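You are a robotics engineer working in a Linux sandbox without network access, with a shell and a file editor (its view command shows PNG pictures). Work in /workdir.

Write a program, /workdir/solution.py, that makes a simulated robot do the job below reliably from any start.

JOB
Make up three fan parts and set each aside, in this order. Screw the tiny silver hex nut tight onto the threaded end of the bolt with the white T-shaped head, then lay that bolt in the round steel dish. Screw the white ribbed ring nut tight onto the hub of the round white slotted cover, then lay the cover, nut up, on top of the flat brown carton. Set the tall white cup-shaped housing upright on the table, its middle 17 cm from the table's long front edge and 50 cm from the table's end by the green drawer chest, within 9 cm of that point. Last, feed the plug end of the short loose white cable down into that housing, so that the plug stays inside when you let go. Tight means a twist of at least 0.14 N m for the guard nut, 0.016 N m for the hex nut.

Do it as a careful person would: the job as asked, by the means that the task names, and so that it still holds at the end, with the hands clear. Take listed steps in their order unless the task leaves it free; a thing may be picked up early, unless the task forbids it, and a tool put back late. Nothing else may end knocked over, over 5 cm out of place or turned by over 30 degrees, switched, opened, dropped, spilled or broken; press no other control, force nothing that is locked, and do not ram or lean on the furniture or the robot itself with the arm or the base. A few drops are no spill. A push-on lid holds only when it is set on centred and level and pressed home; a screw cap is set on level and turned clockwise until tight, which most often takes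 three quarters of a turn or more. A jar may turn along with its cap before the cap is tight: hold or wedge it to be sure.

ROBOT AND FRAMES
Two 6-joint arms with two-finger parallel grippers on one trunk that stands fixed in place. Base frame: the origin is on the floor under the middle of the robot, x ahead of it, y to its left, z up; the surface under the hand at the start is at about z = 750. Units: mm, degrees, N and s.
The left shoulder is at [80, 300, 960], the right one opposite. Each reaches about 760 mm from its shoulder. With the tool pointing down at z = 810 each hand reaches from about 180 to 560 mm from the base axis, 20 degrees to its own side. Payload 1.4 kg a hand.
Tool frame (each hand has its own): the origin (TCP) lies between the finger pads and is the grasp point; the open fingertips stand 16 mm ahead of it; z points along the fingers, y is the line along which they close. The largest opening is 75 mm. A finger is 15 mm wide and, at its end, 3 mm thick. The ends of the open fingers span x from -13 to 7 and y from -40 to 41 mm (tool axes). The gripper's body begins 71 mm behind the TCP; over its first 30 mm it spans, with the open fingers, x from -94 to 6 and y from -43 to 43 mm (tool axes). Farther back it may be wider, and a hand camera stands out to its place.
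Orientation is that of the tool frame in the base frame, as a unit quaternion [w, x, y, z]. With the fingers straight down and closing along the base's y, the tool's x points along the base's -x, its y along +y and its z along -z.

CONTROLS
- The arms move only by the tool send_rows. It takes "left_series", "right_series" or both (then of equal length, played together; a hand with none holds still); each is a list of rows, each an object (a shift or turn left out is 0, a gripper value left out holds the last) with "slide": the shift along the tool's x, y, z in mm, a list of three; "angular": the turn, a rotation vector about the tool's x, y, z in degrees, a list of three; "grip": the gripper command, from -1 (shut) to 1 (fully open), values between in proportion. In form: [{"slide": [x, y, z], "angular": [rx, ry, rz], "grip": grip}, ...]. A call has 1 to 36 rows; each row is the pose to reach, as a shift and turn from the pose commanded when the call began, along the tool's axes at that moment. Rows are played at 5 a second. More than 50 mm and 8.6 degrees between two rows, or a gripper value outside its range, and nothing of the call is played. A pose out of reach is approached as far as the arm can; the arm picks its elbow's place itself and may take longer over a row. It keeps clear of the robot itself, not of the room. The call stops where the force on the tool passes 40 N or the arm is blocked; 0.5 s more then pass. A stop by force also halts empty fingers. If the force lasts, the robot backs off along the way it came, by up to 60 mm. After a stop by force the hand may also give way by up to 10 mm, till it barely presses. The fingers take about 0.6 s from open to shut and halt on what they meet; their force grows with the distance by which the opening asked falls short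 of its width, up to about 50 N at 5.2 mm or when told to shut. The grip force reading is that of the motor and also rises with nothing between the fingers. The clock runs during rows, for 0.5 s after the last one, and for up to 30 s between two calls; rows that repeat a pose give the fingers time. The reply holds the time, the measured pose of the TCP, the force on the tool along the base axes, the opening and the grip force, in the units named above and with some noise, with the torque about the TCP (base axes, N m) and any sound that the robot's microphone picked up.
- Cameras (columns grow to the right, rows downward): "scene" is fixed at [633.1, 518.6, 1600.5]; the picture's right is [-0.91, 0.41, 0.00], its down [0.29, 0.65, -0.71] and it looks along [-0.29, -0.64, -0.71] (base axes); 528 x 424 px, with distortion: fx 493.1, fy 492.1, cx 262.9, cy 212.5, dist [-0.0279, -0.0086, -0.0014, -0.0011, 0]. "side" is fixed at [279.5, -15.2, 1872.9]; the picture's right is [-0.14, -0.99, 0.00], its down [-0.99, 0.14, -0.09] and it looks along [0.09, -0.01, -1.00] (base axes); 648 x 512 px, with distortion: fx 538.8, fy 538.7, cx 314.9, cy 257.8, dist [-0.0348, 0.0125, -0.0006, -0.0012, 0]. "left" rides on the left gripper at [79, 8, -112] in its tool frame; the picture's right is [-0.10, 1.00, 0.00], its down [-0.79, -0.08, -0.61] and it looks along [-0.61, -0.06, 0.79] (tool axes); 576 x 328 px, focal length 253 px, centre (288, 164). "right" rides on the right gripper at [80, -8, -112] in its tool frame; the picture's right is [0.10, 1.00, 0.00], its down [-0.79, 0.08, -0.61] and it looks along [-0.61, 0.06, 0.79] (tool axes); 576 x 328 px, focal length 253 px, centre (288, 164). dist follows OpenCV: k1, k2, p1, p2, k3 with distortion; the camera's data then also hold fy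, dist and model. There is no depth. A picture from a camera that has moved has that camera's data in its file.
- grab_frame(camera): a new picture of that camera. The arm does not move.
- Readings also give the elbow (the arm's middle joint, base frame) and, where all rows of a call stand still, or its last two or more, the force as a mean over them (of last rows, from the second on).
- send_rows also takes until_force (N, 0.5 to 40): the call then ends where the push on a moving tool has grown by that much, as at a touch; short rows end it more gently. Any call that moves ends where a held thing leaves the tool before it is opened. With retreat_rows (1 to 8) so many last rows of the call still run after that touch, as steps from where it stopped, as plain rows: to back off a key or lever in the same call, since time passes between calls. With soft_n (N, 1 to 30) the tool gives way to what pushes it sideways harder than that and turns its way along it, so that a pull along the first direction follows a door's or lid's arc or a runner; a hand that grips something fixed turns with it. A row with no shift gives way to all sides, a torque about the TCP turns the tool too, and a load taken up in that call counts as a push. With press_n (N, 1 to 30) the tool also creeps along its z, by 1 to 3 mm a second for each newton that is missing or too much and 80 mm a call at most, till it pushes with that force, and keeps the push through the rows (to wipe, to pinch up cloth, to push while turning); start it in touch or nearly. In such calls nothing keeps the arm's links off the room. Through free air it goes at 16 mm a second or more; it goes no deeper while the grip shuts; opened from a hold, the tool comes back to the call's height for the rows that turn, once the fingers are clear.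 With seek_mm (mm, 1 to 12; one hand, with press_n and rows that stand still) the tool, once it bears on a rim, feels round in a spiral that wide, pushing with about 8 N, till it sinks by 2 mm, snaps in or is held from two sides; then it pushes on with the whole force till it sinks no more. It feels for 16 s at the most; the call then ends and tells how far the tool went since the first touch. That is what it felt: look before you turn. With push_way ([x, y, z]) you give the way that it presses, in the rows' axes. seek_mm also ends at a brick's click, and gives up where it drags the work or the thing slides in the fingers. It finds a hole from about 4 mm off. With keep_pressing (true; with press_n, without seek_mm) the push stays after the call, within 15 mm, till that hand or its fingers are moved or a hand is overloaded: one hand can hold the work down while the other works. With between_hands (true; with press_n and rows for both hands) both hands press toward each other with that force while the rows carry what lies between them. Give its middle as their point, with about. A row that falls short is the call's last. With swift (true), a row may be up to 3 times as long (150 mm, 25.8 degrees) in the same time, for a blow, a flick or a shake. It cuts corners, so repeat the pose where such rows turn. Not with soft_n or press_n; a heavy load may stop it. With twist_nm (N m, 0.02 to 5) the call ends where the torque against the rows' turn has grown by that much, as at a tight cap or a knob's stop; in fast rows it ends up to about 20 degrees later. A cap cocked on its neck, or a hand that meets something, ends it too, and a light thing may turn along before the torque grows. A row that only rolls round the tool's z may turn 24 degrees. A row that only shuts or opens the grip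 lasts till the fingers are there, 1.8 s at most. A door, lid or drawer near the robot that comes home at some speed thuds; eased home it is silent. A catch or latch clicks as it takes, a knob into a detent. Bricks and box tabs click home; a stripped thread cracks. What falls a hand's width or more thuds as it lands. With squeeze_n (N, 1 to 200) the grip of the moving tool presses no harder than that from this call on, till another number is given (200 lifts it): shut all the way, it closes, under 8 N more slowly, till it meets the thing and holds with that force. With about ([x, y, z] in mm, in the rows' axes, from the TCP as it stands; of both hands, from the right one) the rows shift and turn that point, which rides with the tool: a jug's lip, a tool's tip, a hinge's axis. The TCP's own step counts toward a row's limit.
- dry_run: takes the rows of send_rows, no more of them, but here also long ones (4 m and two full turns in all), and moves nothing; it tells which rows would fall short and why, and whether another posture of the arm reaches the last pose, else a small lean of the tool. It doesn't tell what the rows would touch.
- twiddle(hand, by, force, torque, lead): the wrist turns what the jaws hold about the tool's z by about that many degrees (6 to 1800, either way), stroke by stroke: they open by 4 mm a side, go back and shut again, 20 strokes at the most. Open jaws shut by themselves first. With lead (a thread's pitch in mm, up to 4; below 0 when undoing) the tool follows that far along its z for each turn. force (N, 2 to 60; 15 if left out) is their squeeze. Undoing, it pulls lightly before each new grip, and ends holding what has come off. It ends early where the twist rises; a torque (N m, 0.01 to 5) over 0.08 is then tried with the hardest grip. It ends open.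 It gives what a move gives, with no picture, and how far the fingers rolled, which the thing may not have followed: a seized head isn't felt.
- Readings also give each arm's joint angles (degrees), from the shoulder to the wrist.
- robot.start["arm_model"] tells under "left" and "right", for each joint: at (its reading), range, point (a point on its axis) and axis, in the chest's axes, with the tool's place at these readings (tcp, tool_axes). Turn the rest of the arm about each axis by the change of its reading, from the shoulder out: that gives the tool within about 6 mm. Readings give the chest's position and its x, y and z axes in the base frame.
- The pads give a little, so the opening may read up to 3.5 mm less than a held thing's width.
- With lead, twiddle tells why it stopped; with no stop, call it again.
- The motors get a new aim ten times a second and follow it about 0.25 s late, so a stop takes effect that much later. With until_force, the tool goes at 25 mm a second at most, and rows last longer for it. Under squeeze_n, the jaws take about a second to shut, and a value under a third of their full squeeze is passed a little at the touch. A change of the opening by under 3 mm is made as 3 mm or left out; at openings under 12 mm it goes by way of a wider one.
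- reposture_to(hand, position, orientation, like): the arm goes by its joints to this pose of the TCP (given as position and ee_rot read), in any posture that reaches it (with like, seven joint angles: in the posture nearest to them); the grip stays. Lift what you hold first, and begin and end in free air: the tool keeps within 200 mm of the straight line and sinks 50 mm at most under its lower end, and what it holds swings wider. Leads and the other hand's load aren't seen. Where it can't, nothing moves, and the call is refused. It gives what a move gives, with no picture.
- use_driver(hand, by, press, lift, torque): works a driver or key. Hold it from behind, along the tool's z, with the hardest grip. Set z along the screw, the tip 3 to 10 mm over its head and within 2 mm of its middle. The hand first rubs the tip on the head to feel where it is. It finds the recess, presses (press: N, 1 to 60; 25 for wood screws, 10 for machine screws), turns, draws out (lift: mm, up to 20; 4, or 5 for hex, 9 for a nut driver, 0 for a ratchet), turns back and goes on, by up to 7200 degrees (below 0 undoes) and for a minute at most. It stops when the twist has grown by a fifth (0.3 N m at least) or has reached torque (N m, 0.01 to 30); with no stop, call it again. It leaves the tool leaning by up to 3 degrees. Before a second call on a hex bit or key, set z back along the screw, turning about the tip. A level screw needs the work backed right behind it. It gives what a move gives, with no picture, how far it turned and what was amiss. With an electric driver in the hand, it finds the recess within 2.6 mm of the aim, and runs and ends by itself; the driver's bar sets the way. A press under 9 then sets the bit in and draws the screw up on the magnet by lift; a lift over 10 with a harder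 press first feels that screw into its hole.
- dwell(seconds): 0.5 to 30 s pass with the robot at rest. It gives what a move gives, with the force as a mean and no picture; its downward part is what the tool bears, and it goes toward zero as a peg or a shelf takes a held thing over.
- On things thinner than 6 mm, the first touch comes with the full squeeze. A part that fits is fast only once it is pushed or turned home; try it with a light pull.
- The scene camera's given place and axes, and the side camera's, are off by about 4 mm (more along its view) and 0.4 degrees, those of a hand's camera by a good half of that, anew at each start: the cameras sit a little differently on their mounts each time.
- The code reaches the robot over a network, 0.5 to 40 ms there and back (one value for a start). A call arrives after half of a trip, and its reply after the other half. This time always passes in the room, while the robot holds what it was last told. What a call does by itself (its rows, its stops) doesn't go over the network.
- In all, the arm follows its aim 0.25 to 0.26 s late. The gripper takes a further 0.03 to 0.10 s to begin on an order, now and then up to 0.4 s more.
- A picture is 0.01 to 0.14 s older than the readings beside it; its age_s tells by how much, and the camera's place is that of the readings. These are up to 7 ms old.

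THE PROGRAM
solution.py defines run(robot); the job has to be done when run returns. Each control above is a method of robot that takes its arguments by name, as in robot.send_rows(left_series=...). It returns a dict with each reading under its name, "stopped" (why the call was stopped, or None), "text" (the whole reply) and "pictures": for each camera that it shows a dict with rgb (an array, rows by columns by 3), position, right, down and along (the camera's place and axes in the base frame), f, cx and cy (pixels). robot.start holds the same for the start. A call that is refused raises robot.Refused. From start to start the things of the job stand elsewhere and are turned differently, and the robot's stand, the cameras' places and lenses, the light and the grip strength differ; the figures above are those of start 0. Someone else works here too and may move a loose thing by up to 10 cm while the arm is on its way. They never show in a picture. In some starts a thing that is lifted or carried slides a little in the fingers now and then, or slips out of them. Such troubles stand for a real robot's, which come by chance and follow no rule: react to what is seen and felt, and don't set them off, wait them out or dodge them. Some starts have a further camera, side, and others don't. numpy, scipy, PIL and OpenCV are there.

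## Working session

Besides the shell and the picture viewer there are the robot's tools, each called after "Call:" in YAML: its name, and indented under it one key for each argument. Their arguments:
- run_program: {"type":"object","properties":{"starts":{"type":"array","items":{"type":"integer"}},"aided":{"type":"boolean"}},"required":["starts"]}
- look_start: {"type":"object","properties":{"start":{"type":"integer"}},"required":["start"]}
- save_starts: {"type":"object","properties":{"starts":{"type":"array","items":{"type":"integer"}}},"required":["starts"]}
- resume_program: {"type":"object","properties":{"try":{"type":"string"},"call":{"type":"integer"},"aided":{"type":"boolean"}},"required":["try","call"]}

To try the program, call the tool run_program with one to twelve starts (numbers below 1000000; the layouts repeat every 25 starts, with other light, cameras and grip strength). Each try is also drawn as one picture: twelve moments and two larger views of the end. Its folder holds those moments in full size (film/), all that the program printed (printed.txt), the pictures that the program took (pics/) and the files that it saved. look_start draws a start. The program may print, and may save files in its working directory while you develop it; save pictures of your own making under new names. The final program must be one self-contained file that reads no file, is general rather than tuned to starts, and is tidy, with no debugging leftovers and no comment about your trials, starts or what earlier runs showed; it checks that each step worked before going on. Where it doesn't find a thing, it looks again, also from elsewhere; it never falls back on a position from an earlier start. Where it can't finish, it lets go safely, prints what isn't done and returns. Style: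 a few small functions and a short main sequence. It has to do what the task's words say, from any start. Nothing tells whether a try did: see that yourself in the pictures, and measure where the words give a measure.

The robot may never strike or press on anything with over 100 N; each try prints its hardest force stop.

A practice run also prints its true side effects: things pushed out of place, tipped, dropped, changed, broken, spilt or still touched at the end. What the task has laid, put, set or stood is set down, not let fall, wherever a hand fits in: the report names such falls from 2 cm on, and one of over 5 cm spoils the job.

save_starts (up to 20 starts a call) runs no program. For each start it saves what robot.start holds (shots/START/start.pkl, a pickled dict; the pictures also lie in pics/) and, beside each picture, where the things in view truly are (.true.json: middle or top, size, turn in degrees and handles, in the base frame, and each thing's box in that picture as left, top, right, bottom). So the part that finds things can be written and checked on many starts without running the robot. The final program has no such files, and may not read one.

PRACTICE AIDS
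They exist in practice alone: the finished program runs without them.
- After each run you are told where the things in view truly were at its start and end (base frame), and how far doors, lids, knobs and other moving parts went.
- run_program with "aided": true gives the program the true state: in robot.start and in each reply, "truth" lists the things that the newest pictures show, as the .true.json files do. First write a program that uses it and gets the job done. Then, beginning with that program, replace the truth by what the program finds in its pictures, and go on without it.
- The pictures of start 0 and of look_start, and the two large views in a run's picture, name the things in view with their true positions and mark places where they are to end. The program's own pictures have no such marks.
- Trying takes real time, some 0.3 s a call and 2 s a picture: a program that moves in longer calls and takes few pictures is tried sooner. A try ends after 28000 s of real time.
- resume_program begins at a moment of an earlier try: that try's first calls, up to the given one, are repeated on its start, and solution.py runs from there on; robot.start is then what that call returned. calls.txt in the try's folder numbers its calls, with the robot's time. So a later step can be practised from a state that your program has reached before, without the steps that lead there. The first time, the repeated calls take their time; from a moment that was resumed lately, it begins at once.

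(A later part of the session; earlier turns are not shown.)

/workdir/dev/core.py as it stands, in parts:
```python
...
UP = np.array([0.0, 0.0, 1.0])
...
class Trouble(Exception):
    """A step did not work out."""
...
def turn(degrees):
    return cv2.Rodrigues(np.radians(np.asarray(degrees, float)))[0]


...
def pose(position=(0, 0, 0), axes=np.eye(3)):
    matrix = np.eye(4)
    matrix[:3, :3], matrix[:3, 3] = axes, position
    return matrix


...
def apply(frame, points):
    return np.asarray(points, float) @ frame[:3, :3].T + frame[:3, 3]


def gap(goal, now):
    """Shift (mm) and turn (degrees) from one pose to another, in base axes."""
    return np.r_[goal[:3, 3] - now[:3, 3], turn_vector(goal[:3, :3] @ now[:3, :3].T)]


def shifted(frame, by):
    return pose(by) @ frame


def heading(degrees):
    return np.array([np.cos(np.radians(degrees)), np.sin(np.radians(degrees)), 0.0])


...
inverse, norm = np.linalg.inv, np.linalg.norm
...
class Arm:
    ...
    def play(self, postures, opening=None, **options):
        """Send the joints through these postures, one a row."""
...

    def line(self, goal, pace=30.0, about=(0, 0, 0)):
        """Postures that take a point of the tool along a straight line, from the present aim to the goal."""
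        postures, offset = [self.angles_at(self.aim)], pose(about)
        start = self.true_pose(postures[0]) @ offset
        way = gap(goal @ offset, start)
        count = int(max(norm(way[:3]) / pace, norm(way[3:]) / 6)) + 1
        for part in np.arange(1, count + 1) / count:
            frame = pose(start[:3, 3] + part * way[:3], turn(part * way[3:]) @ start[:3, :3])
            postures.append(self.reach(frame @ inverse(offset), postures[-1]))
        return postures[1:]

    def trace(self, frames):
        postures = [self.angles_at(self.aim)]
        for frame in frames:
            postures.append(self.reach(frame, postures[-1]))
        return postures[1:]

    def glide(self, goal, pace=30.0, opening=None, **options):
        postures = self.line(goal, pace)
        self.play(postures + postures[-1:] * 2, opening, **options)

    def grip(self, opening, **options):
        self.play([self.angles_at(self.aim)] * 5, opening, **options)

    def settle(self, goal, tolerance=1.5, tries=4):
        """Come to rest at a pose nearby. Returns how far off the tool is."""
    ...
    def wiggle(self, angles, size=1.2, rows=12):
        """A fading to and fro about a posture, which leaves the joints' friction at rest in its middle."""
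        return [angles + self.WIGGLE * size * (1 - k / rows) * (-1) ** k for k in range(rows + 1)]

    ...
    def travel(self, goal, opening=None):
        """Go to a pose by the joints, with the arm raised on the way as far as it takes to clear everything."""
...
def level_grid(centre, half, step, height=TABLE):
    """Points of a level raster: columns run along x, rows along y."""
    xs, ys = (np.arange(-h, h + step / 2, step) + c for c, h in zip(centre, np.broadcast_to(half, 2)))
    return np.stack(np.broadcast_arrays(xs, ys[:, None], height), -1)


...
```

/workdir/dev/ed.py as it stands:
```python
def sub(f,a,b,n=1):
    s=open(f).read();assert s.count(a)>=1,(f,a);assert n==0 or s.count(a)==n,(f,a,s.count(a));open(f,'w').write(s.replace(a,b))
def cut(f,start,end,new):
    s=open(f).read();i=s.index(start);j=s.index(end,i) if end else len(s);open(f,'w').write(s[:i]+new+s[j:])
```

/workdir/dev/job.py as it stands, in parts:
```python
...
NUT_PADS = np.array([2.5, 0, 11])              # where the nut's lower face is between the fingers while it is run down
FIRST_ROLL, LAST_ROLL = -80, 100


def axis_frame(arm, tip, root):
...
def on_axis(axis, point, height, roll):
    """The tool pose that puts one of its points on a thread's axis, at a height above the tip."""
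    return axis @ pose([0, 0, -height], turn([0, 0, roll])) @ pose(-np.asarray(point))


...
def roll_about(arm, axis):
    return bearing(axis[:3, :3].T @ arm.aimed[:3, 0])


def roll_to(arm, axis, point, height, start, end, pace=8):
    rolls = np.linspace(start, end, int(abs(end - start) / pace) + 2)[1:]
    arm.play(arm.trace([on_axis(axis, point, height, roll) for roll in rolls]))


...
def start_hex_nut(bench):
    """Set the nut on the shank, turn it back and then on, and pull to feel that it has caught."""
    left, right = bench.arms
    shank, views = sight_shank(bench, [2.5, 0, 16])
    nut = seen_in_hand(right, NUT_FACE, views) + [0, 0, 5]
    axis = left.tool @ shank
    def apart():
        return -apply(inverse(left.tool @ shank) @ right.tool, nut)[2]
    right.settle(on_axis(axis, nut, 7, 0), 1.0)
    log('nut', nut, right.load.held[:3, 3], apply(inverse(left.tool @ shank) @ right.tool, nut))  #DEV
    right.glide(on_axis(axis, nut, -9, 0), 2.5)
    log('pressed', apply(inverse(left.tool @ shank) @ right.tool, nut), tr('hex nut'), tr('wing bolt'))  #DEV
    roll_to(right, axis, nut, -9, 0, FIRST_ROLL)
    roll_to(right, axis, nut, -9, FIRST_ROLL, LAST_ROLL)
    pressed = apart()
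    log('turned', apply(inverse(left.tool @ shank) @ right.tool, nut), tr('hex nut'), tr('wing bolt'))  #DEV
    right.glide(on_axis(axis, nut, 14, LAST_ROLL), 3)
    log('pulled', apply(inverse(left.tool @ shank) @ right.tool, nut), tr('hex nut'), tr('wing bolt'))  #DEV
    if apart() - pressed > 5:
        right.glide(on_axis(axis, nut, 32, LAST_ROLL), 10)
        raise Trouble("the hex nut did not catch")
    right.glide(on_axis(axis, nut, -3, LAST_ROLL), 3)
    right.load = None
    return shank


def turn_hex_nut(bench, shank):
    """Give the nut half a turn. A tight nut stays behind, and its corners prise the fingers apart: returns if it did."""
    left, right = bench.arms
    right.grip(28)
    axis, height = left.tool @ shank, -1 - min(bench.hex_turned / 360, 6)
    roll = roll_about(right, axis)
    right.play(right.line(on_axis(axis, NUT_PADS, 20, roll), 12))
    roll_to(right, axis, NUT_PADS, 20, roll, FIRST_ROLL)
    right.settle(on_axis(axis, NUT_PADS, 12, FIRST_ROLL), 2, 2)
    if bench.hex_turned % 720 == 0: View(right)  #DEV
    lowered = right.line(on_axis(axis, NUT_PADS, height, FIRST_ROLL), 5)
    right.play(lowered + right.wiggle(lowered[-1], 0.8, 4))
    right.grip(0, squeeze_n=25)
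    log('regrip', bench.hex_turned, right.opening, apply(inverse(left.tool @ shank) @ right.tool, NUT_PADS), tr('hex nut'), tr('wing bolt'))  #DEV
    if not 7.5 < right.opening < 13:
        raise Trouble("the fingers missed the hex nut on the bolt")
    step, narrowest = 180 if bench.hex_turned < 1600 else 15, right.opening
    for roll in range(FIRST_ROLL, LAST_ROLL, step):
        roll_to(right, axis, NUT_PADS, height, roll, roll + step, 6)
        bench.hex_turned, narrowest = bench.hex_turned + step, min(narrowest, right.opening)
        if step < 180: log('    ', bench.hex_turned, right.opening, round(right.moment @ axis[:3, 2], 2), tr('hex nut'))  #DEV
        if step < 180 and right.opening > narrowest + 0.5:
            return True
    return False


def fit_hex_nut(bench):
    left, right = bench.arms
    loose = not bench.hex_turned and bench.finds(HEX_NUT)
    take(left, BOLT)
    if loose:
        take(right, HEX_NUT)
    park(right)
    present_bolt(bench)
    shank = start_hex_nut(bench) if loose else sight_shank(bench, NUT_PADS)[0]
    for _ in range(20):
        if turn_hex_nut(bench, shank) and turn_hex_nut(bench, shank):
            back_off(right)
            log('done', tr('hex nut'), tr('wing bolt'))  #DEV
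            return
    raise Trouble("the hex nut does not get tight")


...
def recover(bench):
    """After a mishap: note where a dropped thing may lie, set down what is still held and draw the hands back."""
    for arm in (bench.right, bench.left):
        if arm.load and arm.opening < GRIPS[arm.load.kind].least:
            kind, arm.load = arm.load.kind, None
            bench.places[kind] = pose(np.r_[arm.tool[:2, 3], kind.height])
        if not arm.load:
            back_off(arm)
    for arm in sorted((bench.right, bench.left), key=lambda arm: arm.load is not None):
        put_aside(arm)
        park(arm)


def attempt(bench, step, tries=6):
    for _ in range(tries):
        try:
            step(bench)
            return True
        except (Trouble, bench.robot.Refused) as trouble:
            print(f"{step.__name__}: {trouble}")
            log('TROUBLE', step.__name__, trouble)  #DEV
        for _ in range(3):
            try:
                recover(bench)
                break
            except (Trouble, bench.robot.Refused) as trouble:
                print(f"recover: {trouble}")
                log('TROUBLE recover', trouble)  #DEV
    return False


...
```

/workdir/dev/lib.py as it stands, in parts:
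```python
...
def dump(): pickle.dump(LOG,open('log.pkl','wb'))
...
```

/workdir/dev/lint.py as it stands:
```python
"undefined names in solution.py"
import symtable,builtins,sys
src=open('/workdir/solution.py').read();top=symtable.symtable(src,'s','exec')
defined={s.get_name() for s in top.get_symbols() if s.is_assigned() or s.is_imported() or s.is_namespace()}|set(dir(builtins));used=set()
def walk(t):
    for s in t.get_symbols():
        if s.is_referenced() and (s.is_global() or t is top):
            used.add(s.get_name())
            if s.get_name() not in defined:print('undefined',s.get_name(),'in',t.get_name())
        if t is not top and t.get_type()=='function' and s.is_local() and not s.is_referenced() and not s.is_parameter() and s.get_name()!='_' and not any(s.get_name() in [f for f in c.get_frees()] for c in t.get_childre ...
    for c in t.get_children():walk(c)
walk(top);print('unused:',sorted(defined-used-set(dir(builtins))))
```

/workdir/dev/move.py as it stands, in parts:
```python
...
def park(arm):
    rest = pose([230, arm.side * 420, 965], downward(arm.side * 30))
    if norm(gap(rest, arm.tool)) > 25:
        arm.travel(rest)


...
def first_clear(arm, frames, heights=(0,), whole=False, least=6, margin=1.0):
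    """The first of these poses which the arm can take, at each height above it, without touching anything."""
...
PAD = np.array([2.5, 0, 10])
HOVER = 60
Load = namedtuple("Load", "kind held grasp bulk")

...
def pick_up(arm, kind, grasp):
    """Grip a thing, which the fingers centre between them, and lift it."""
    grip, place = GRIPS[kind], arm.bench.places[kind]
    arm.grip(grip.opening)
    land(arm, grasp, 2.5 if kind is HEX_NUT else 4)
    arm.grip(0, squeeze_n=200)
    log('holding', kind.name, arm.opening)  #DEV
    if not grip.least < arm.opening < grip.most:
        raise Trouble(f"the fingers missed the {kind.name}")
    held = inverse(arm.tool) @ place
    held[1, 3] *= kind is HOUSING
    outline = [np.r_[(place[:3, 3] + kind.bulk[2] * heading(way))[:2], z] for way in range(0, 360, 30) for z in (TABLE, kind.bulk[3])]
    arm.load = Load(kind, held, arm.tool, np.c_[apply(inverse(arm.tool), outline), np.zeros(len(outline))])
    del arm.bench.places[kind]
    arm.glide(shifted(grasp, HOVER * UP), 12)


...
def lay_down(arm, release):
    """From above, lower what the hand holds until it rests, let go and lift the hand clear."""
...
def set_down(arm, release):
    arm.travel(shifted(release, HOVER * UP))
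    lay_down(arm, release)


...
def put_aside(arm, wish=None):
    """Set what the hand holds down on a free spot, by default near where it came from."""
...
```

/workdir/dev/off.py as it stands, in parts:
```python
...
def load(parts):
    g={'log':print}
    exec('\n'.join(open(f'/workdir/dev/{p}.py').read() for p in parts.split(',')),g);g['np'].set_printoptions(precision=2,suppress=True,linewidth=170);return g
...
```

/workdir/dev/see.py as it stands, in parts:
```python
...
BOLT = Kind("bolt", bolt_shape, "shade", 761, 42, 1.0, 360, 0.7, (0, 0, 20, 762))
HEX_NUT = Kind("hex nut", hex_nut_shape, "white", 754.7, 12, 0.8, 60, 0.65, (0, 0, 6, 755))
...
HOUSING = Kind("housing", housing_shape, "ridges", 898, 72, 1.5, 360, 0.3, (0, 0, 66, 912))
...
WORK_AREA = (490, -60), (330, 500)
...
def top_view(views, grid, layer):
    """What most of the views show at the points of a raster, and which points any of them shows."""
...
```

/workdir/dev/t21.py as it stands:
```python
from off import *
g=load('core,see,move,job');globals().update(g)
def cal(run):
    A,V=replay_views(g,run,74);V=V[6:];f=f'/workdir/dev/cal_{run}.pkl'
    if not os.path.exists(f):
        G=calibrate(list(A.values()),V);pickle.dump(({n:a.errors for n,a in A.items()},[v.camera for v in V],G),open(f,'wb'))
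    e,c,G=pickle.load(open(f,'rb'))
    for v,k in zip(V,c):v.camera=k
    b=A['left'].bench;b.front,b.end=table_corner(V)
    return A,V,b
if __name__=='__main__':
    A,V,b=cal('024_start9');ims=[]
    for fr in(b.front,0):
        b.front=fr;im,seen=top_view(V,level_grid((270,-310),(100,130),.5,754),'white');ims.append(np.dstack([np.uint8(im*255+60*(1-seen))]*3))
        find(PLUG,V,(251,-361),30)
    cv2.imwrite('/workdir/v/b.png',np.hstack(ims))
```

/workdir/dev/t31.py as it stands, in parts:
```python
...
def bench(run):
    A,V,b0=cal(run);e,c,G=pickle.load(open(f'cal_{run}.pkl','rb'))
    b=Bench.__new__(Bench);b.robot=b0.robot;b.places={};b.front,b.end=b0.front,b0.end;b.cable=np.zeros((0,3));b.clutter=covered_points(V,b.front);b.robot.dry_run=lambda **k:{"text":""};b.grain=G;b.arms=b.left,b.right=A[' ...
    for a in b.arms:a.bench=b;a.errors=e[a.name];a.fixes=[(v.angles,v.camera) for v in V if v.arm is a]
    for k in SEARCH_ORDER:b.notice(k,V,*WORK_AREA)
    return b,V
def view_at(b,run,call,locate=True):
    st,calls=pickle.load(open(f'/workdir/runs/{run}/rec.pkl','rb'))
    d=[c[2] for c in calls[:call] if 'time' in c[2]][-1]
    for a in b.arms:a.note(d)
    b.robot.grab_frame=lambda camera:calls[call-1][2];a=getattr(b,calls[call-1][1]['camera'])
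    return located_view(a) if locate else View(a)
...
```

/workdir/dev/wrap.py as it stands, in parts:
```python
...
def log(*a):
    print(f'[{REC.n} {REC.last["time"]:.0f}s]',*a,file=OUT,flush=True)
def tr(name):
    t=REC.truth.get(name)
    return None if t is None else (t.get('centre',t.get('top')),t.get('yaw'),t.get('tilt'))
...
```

View /workdir/runs/032_start139/film.png

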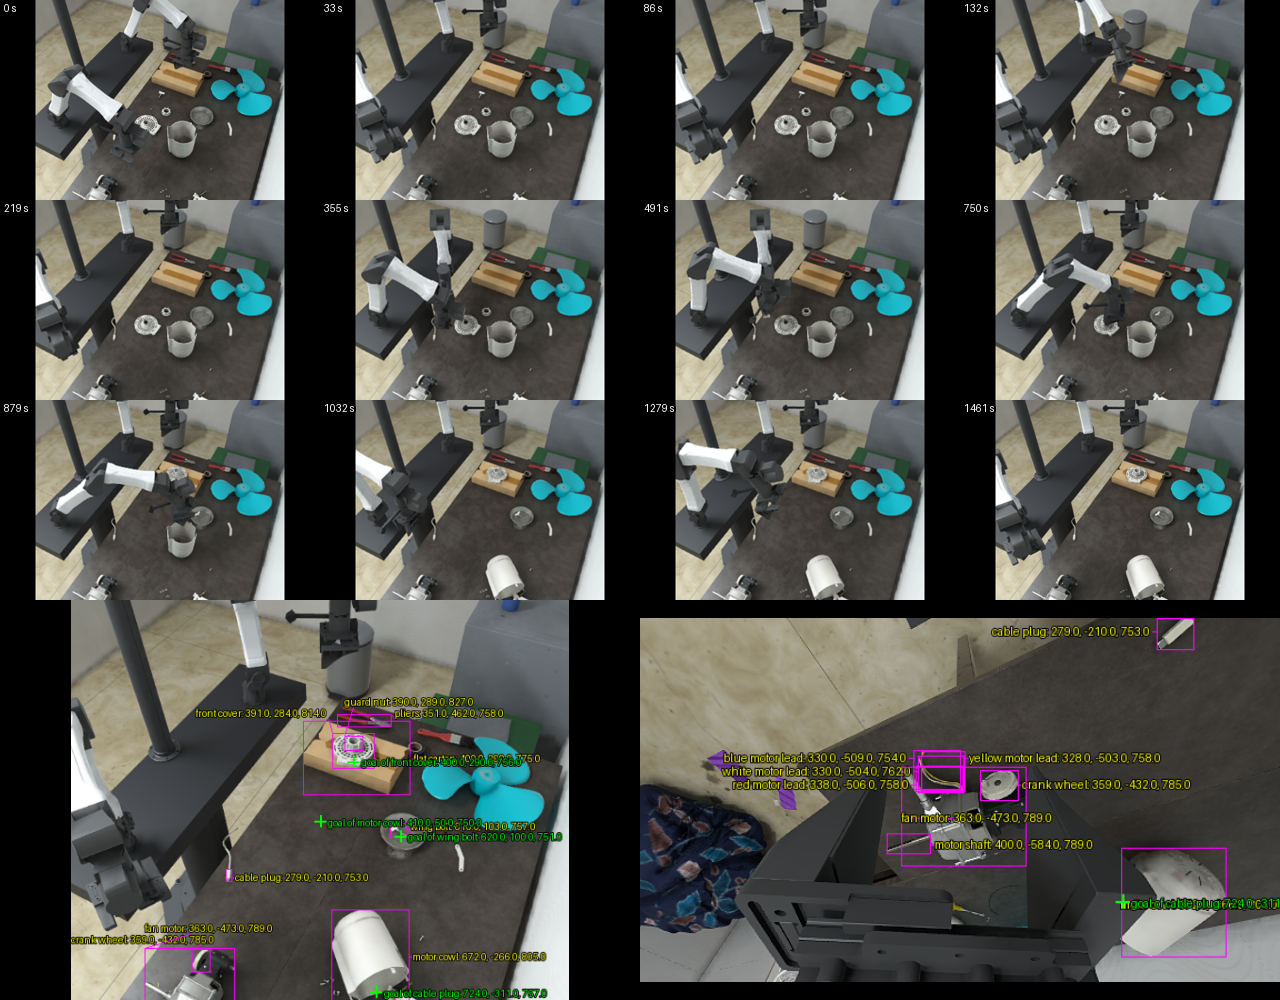

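```bash
cd /workdir/dev; grep -n "about=\|\.line(" core.py move.py job.py; for f in core see move job; do cp $f.py ${f}_v4.py; done; cat > e_10.py <<'E'
from ed import *
# straight lines
cut('core.py','    def line(self, goal','    def trace(','''    def line(self, goal, pace):
        """Postures that take the tool along a straight line, from the present aim to the goal."""
        return self.trace(waypoints(self.aimed, goal, pace))

''')
sub('core.py','''def heading(degrees):''','''def waypoints(start, goal, pace):
    way = gap(goal, start)
    count = int(max(norm(way[:3]) / pace, norm(way[3:]) / 6)) + 1
    return [pose(start[:3, 3] + part * way[:3], turn(part * way[3:]) @ start[:3, :3]) for part in np.arange(1, count + 1) / count]


def heading(degrees):''')
sub('move.py','HOVER = 60\n','HOVER, SKIM = 60, 22  # heights at which things are carried; the top-heavy housing only skims the table\n')
sub('move.py','''    del arm.bench.places[kind]
    arm.glide(shifted(grasp, HOVER * UP), 12)
''','''    del arm.bench.places[kind]
    arm.glide(shifted(grasp, (SKIM if kind is HOUSING else HOVER) * UP), 12)
''')
sub('move.py','''    arm.travel(shifted(release, HOVER * UP))
    lay_down(arm, release)
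''','''    low = waypoints(arm.aimed, shifted(release, SKIM * UP), 14)
    if arm.load.kind is HOUSING and all(first_clear(arm, [frame], whole=True, margin=0.5) is not None for frame in low[::2]):
        arm.play(arm.trace(low))
    else:
        arm.travel(shifted(release, HOVER * UP))
    lay_down(arm, release)
''')
# hex strokes
sub('job.py','FIRST_ROLL, LAST_ROLL = -80, 100\n','''FIRST_ROLL, LAST_ROLL = -80, 100
HEX_ROLL = -20                                 # farther back than this, the two grippers' bodies would touch
''')
cut('job.py','def turn_hex_nut','def fit_hex_nut','''def turn_hex_nut(bench, shank):
    """Turn the nut on by one stroke. A tight nut stays behind, and its corners prise the fingers apart: returns if it did."""
    left, right = bench.arms
    right.grip(28)
    axis, height = left.tool @ shank, -2 - min(bench.hex_turned / 360, 5)
    roll = roll_about(right, axis)
    right.play(right.line(on_axis(axis, NUT_PADS, 20, roll), 12))
    roll_to(right, axis, NUT_PADS, 20, roll, HEX_ROLL)
    right.settle(on_axis(axis, NUT_PADS, 12, HEX_ROLL), 2, 2)
    lowered = right.line(on_axis(axis, NUT_PADS, height, HEX_ROLL), 5)
    right.play(lowered + right.wiggle(lowered[-1], 0.8, 4))
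    right.grip(0, squeeze_n=25)
    log('regrip', bench.hex_turned, right.opening, apply(inverse(left.tool @ shank) @ right.tool, NUT_PADS), right.moment, tr('hex nut'), tr('wing bolt'))  #DEV
    if not 7.5 < right.opening < 13:
        raise Trouble("the fingers missed the hex nut on the bolt")
    step, narrowest = LAST_ROLL - HEX_ROLL if bench.hex_turned < 1650 else 15, right.opening
    for roll in range(HEX_ROLL, LAST_ROLL, step):
        roll_to(right, axis, NUT_PADS, height, roll, roll + step, 6)
        bench.hex_turned, narrowest = bench.hex_turned + step, min(narrowest, right.opening)
        if step == 15: log('    ', bench.hex_turned, right.opening, round(right.moment @ axis[:3, 2], 2), tr('hex nut'))  #DEV
        if step == 15 and right.opening > narrowest + 0.5 > 8:
            return True
    return False


''')
sub('job.py','''    for _ in range(20):
        if turn_hex_nut''','''    for _ in range(26):
        if turn_hex_nut''')
sub('job.py','''    axis = left.tool @ shank
    def apart''','''    axis = left.tool @ shank @ pose([1.5, 0, 0])  # the hand gives way outward as it presses
    def apart''')
cut('job.py','''    for arm in sorted((bench.right, bench.left), key''','def attempt','''    for arm in (bench.right, bench.left):
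        if not arm.load or arm.load.kind in (BOLT, HEX_NUT):
            park(arm)
    for arm in (bench.right, bench.left):
        put_aside(arm)
        park(arm)


''')
E
python3 e_10.py; python3 build.py core,see,move,job; python3 lint.py; cat > t47.py <<'E'
from t31 import *
import see_x
E
grep -n "bolt" ../runs/032_start13[13]/out.txt ../runs/032_start126/out.txt | grep "bolt \[" | cut -c1-110
```

```text
core.py:201:    def line(self, goal, pace=30.0, about=(0, 0, 0)):
core.py:219:        postures = self.line(goal, pace)
job.py:95:    right.play(right.line(on_axis(axis, NUT_PADS, 20, roll), 12))
job.py:99:    lowered = right.line(on_axis(axis, NUT_PADS, height, FIRST_ROLL), 5)
unused local grip in play
unused local errors in cameras
unused local along in centre_line
unused local k in call
unused: ['layout', 'os', 'time', 'zlib']
../runs/032_start131/out.txt:7:[74 140s] bolt [453.83   6.77 761.  ] 265.5 0.94
../runs/032_start131/out.txt:11:[76 173s] bolt [455.38   5.61 761.  ] 270.0 0.91
../runs/032_start131/out.txt:14:[85 194s] set down bolt [-2.16  0.34  0.49  0.56  0.31  0.29] [-0.7  1.   3.1]
../runs/032_start131/out.txt:16:[90 202s] bolt [382.33  20.68 761.  ] 321.5 0.77
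../runs/032_start131/out.txt:32:[140 337s] REHEARSED DROP bolt [ 366.29 -117.16  861.84]
../runs/032_start131/out.txt:36:[153 365s] bolt [ 364.69 -107.42  761.  ] 137.0 0.93
../runs/032_start131/out.txt:38:[155 369s] bolt [ 365.4  -106.47  761.  ] 137.0 0.93
../runs/032_start131/out.txt:41:[164 392s] set down bolt [-3.65 -1.04 -0.21 -0.48  0.6   0.4 ] [1.  0.1 2.9]
../runs/032_start131/out.txt:43:[170 407s] bolt [379.33 -25.18 761.  ] 244.0 0.81
../runs/032_start131/out.txt:114:[335 784s] set down bolt [-0.57  3.09 -0.58  0.68  0.72  0.1 ] [1.  0.  2.3]
../runs/032_start131/out.txt:116:[341 800s] bolt [377.8 -28.3 761. ] 313.0 0.9
../runs/032_start131/out.txt:130:[382 896s] set down bolt [-1.44  1.58 -0.24  0.48  0.69  0.16] [ 2.5 -2.4  2.
../runs/032_start131/out.txt:132:[388 911s] bolt [385.93 -60.78 761.  ] 30.0 0.9
../runs/032_start131/out.txt:137:[398 934s] set down bolt [-1.04 -2.45  0.04 -0.21  0.1   0.12] [1.6 1.1 0.6]
../runs/032_start133/out.txt:7:[74 139s] bolt [402.94 151.16 761.  ] 265.5 0.94
../runs/032_start133/out.txt:11:[76 171s] bolt [403.3 149.9 761. ] 270.0 0.72
../runs/032_start133/out.txt:24:[113 263s] set down bolt [-1.33  1.9   0.38  0.28  0.81  0.18] [ 0.6 -0.4  3.3
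../runs/032_start133/out.txt:26:[119 277s] bolt [404.18 143.99 761.  ] 335.5 0.91
../runs/032_start133/out.txt:82:[280 686s] set down bolt [ 0.12  2.2  -0.22  0.03  0.33  0.12] [-1.   0.5  1.8
../runs/032_start126/out.txt:7:[74 141s] bolt [302.5  105.69 761.  ] 268.5 0.96
../runs/032_start126/out.txt:11:[76 174s] bolt [303.  105.8 761. ] 271.5 0.94
../runs/032_start126/out.txt:14:[81 185s] REHEARSED DROP bolt [302.97 103.27 765.5 ]
../runs/032_start126/out.txt:18:[97 210s] bolt [294.57 108.89 761.  ] 271.5 0.94
../runs/032_start126/out.txt:20:[99 215s] bolt [295.38 108.76 761.  ] 275.5 0.94
../runs/032_start126/out.txt:78:[269 628s] set down bolt [-1.14  2.64  0.06  0.55  0.68  0.31] [-0.7 -0.6  0.9
```

```bash
cd /workdir/dev; cat > t47.py <<'E'
"cache top views (bolt plane) of surveys and searches"
from t31 import *
import re,glob
OUT=[]
def add(tag,b,V,centre,half,true):
    grid=level_grid(centre[:2],np.add(half,42),1.0,761);im,seen=top_view(V,grid,'shade');gr,_=top_view(V,grid,'green')
    OUT.append((tag,grid[0,0],np.float16(im),seen>0,np.float16(gr),true))
g['log']=lambda *a:None
for run in ['032_start138','032_start133','032_start131','032_start128','031_start134','031_start127','030_start107','030_start119','028_start122','028_start111']:
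    b,V=bench(run);p=b.places[BOLT][:3,3].copy();add(run+' survey',b,V,*WORK_AREA,p)
    add(run+' 76',b,[view_at(b,run,76)],p,125,p)
    if run=='032_start138':
        p=np.array([323.3,-97.2,761])
        for n in (116,119,122,124,137,140,143,146):add(f'{run} {n}',b,[view_at(b,run,n)],p,125,p)
        calls=pickle.load(open(f'../runs/{run}/rec.pkl','rb'))[1]
        for lo,hi in((147,166),(200,219)):add(f'{run} search{lo}',b,[view_at(b,run,n) for n in range(lo,hi+1) if calls[n-1][0]=='grab_frame'],*WORK_AREA,p)
    if run=='032_start131':
        for n,p in ((90,(382,21)),(153,(365,-107)),(155,(365,-107)),(170,(379,-25)),(341,(378,-28)),(388,(386,-61))):add(f'{run} {n}',b,[view_at(b,run,n)],np.array(p),125,np.r_[p,761])
    print(run,flush=True)
pickle.dump(OUT,open('bolt_views.pkl','wb'))
E
time python3 t47.py; ls -la bolt_views.pkl
```

```text
032_start138
032_start133
032_start131
032_start128
031_start134
031_start127
030_start107
030_start119
028_start122
028_start111
-rw-r--r-- 1 agent agent 61975459 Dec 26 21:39 bolt_views.pkl
real	4m14.931s
user	4m25.584s
sys	0m2.581s
```

```bash
cd /workdir/dev; ls; wc -l core.py see.py move.py job.py
```

```text
an1.py
an2.py
an3.py
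an4.py
an5.py
anch.pkl
arm2.py
ba_004_start0.pkl
ba_004_start2.pkl
ba_004_start5.pkl
base0.py
bolt_views.pkl
build.py
cal_007_start0.pkl
cal_007_start19.pkl
cal_007_start3.pkl
cal_007_start34.pkl
cal_007_start6.pkl
cal_007_start7.pkl
cal_021_start0.pkl
cal_021_start10.pkl
cal_021_start23.pkl
cal_021_start5.pkl
cal_023_start12.pkl
cal_023_start2.pkl
cal_024_start0.pkl
cal_024_start5.pkl
cal_024_start7.pkl
cal_024_start9.pkl
cal_025_start10.pkl
cal_025_start14.pkl
cal_025_start19.pkl
cal_025_start3.pkl
cal_025_start9.pkl
cal_027_start22.pkl
cal_027_start3.pkl
cal_027_start6.pkl
cal_027_start7.pkl
cal_027_start9.pkl
cal_028_start101.pkl
cal_028_start108.pkl
cal_028_start111.pkl
cal_028_start113.pkl
cal_028_start116.pkl
cal_028_start122.pkl
cal_029_start101.pkl
cal_029_start111.pkl
cal_029_start117.pkl
cal_029_start120.pkl
cal_029_start122.pkl
cal_029_start124.pkl
cal_030_start107.pkl
cal_030_start119.pkl
cal_030_start121.pkl
cal_031_start127.pkl
cal_031_start134.pkl
cal_032_start128.pkl
cal_032_start131.pkl
cal_032_start133.pkl
cal_032_start138.pkl
calls.py
calls2.py
core.py
core_old.py
core_v2.py
core_v3.py
core_v4.py
e1.py
e2.py
e3.py
e4.py
e5.py
e6.py
e7.py
e8.py
e9.py
e_1.py
e_10.py
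e_2.py
e_3.py
e_4.py
e_5.py
e_6.py
e_7.py
e_8.py
e_9.py
ed.py
fake.py
job.py
job_v2.py
job_v3.py
job_v4.py
kin.py
lib.py
lint.py
lr.sh
move.py
move_v2.py
move_v3.py
move_v4.py
off.py
pics.py
plot.py
see.py
see_old.py
see_v2.py
see_v3.py
see_v4.py
t1.py
t10.py
t11.py
t12.py
t13.py
t14.py
t15.py
t16.py
t17.py
t18.py
t19.py
t2.py
t20.py
t21.py
t22.py
t23.py
t24.py
t25.py
t26.py
t27.py
t28.py
t29.py
t3.py
t30.py
t31.py
t32.py
t33.py
t34.py
t35.py
t36.py
t37.py
t38.py
t39.py
t4.py
t40.py
t41.py
t42.py
t43.py
t44.py
t45.py
t46.py
t47.py
t5.py
t6.py
t7.py
t8.py
t9.py
wrap.py
x1.py
x2.py
x3.py
x4.py
  511 core.py
  208 see.py
  324 move.py
  518 job.py
 1561 total
```

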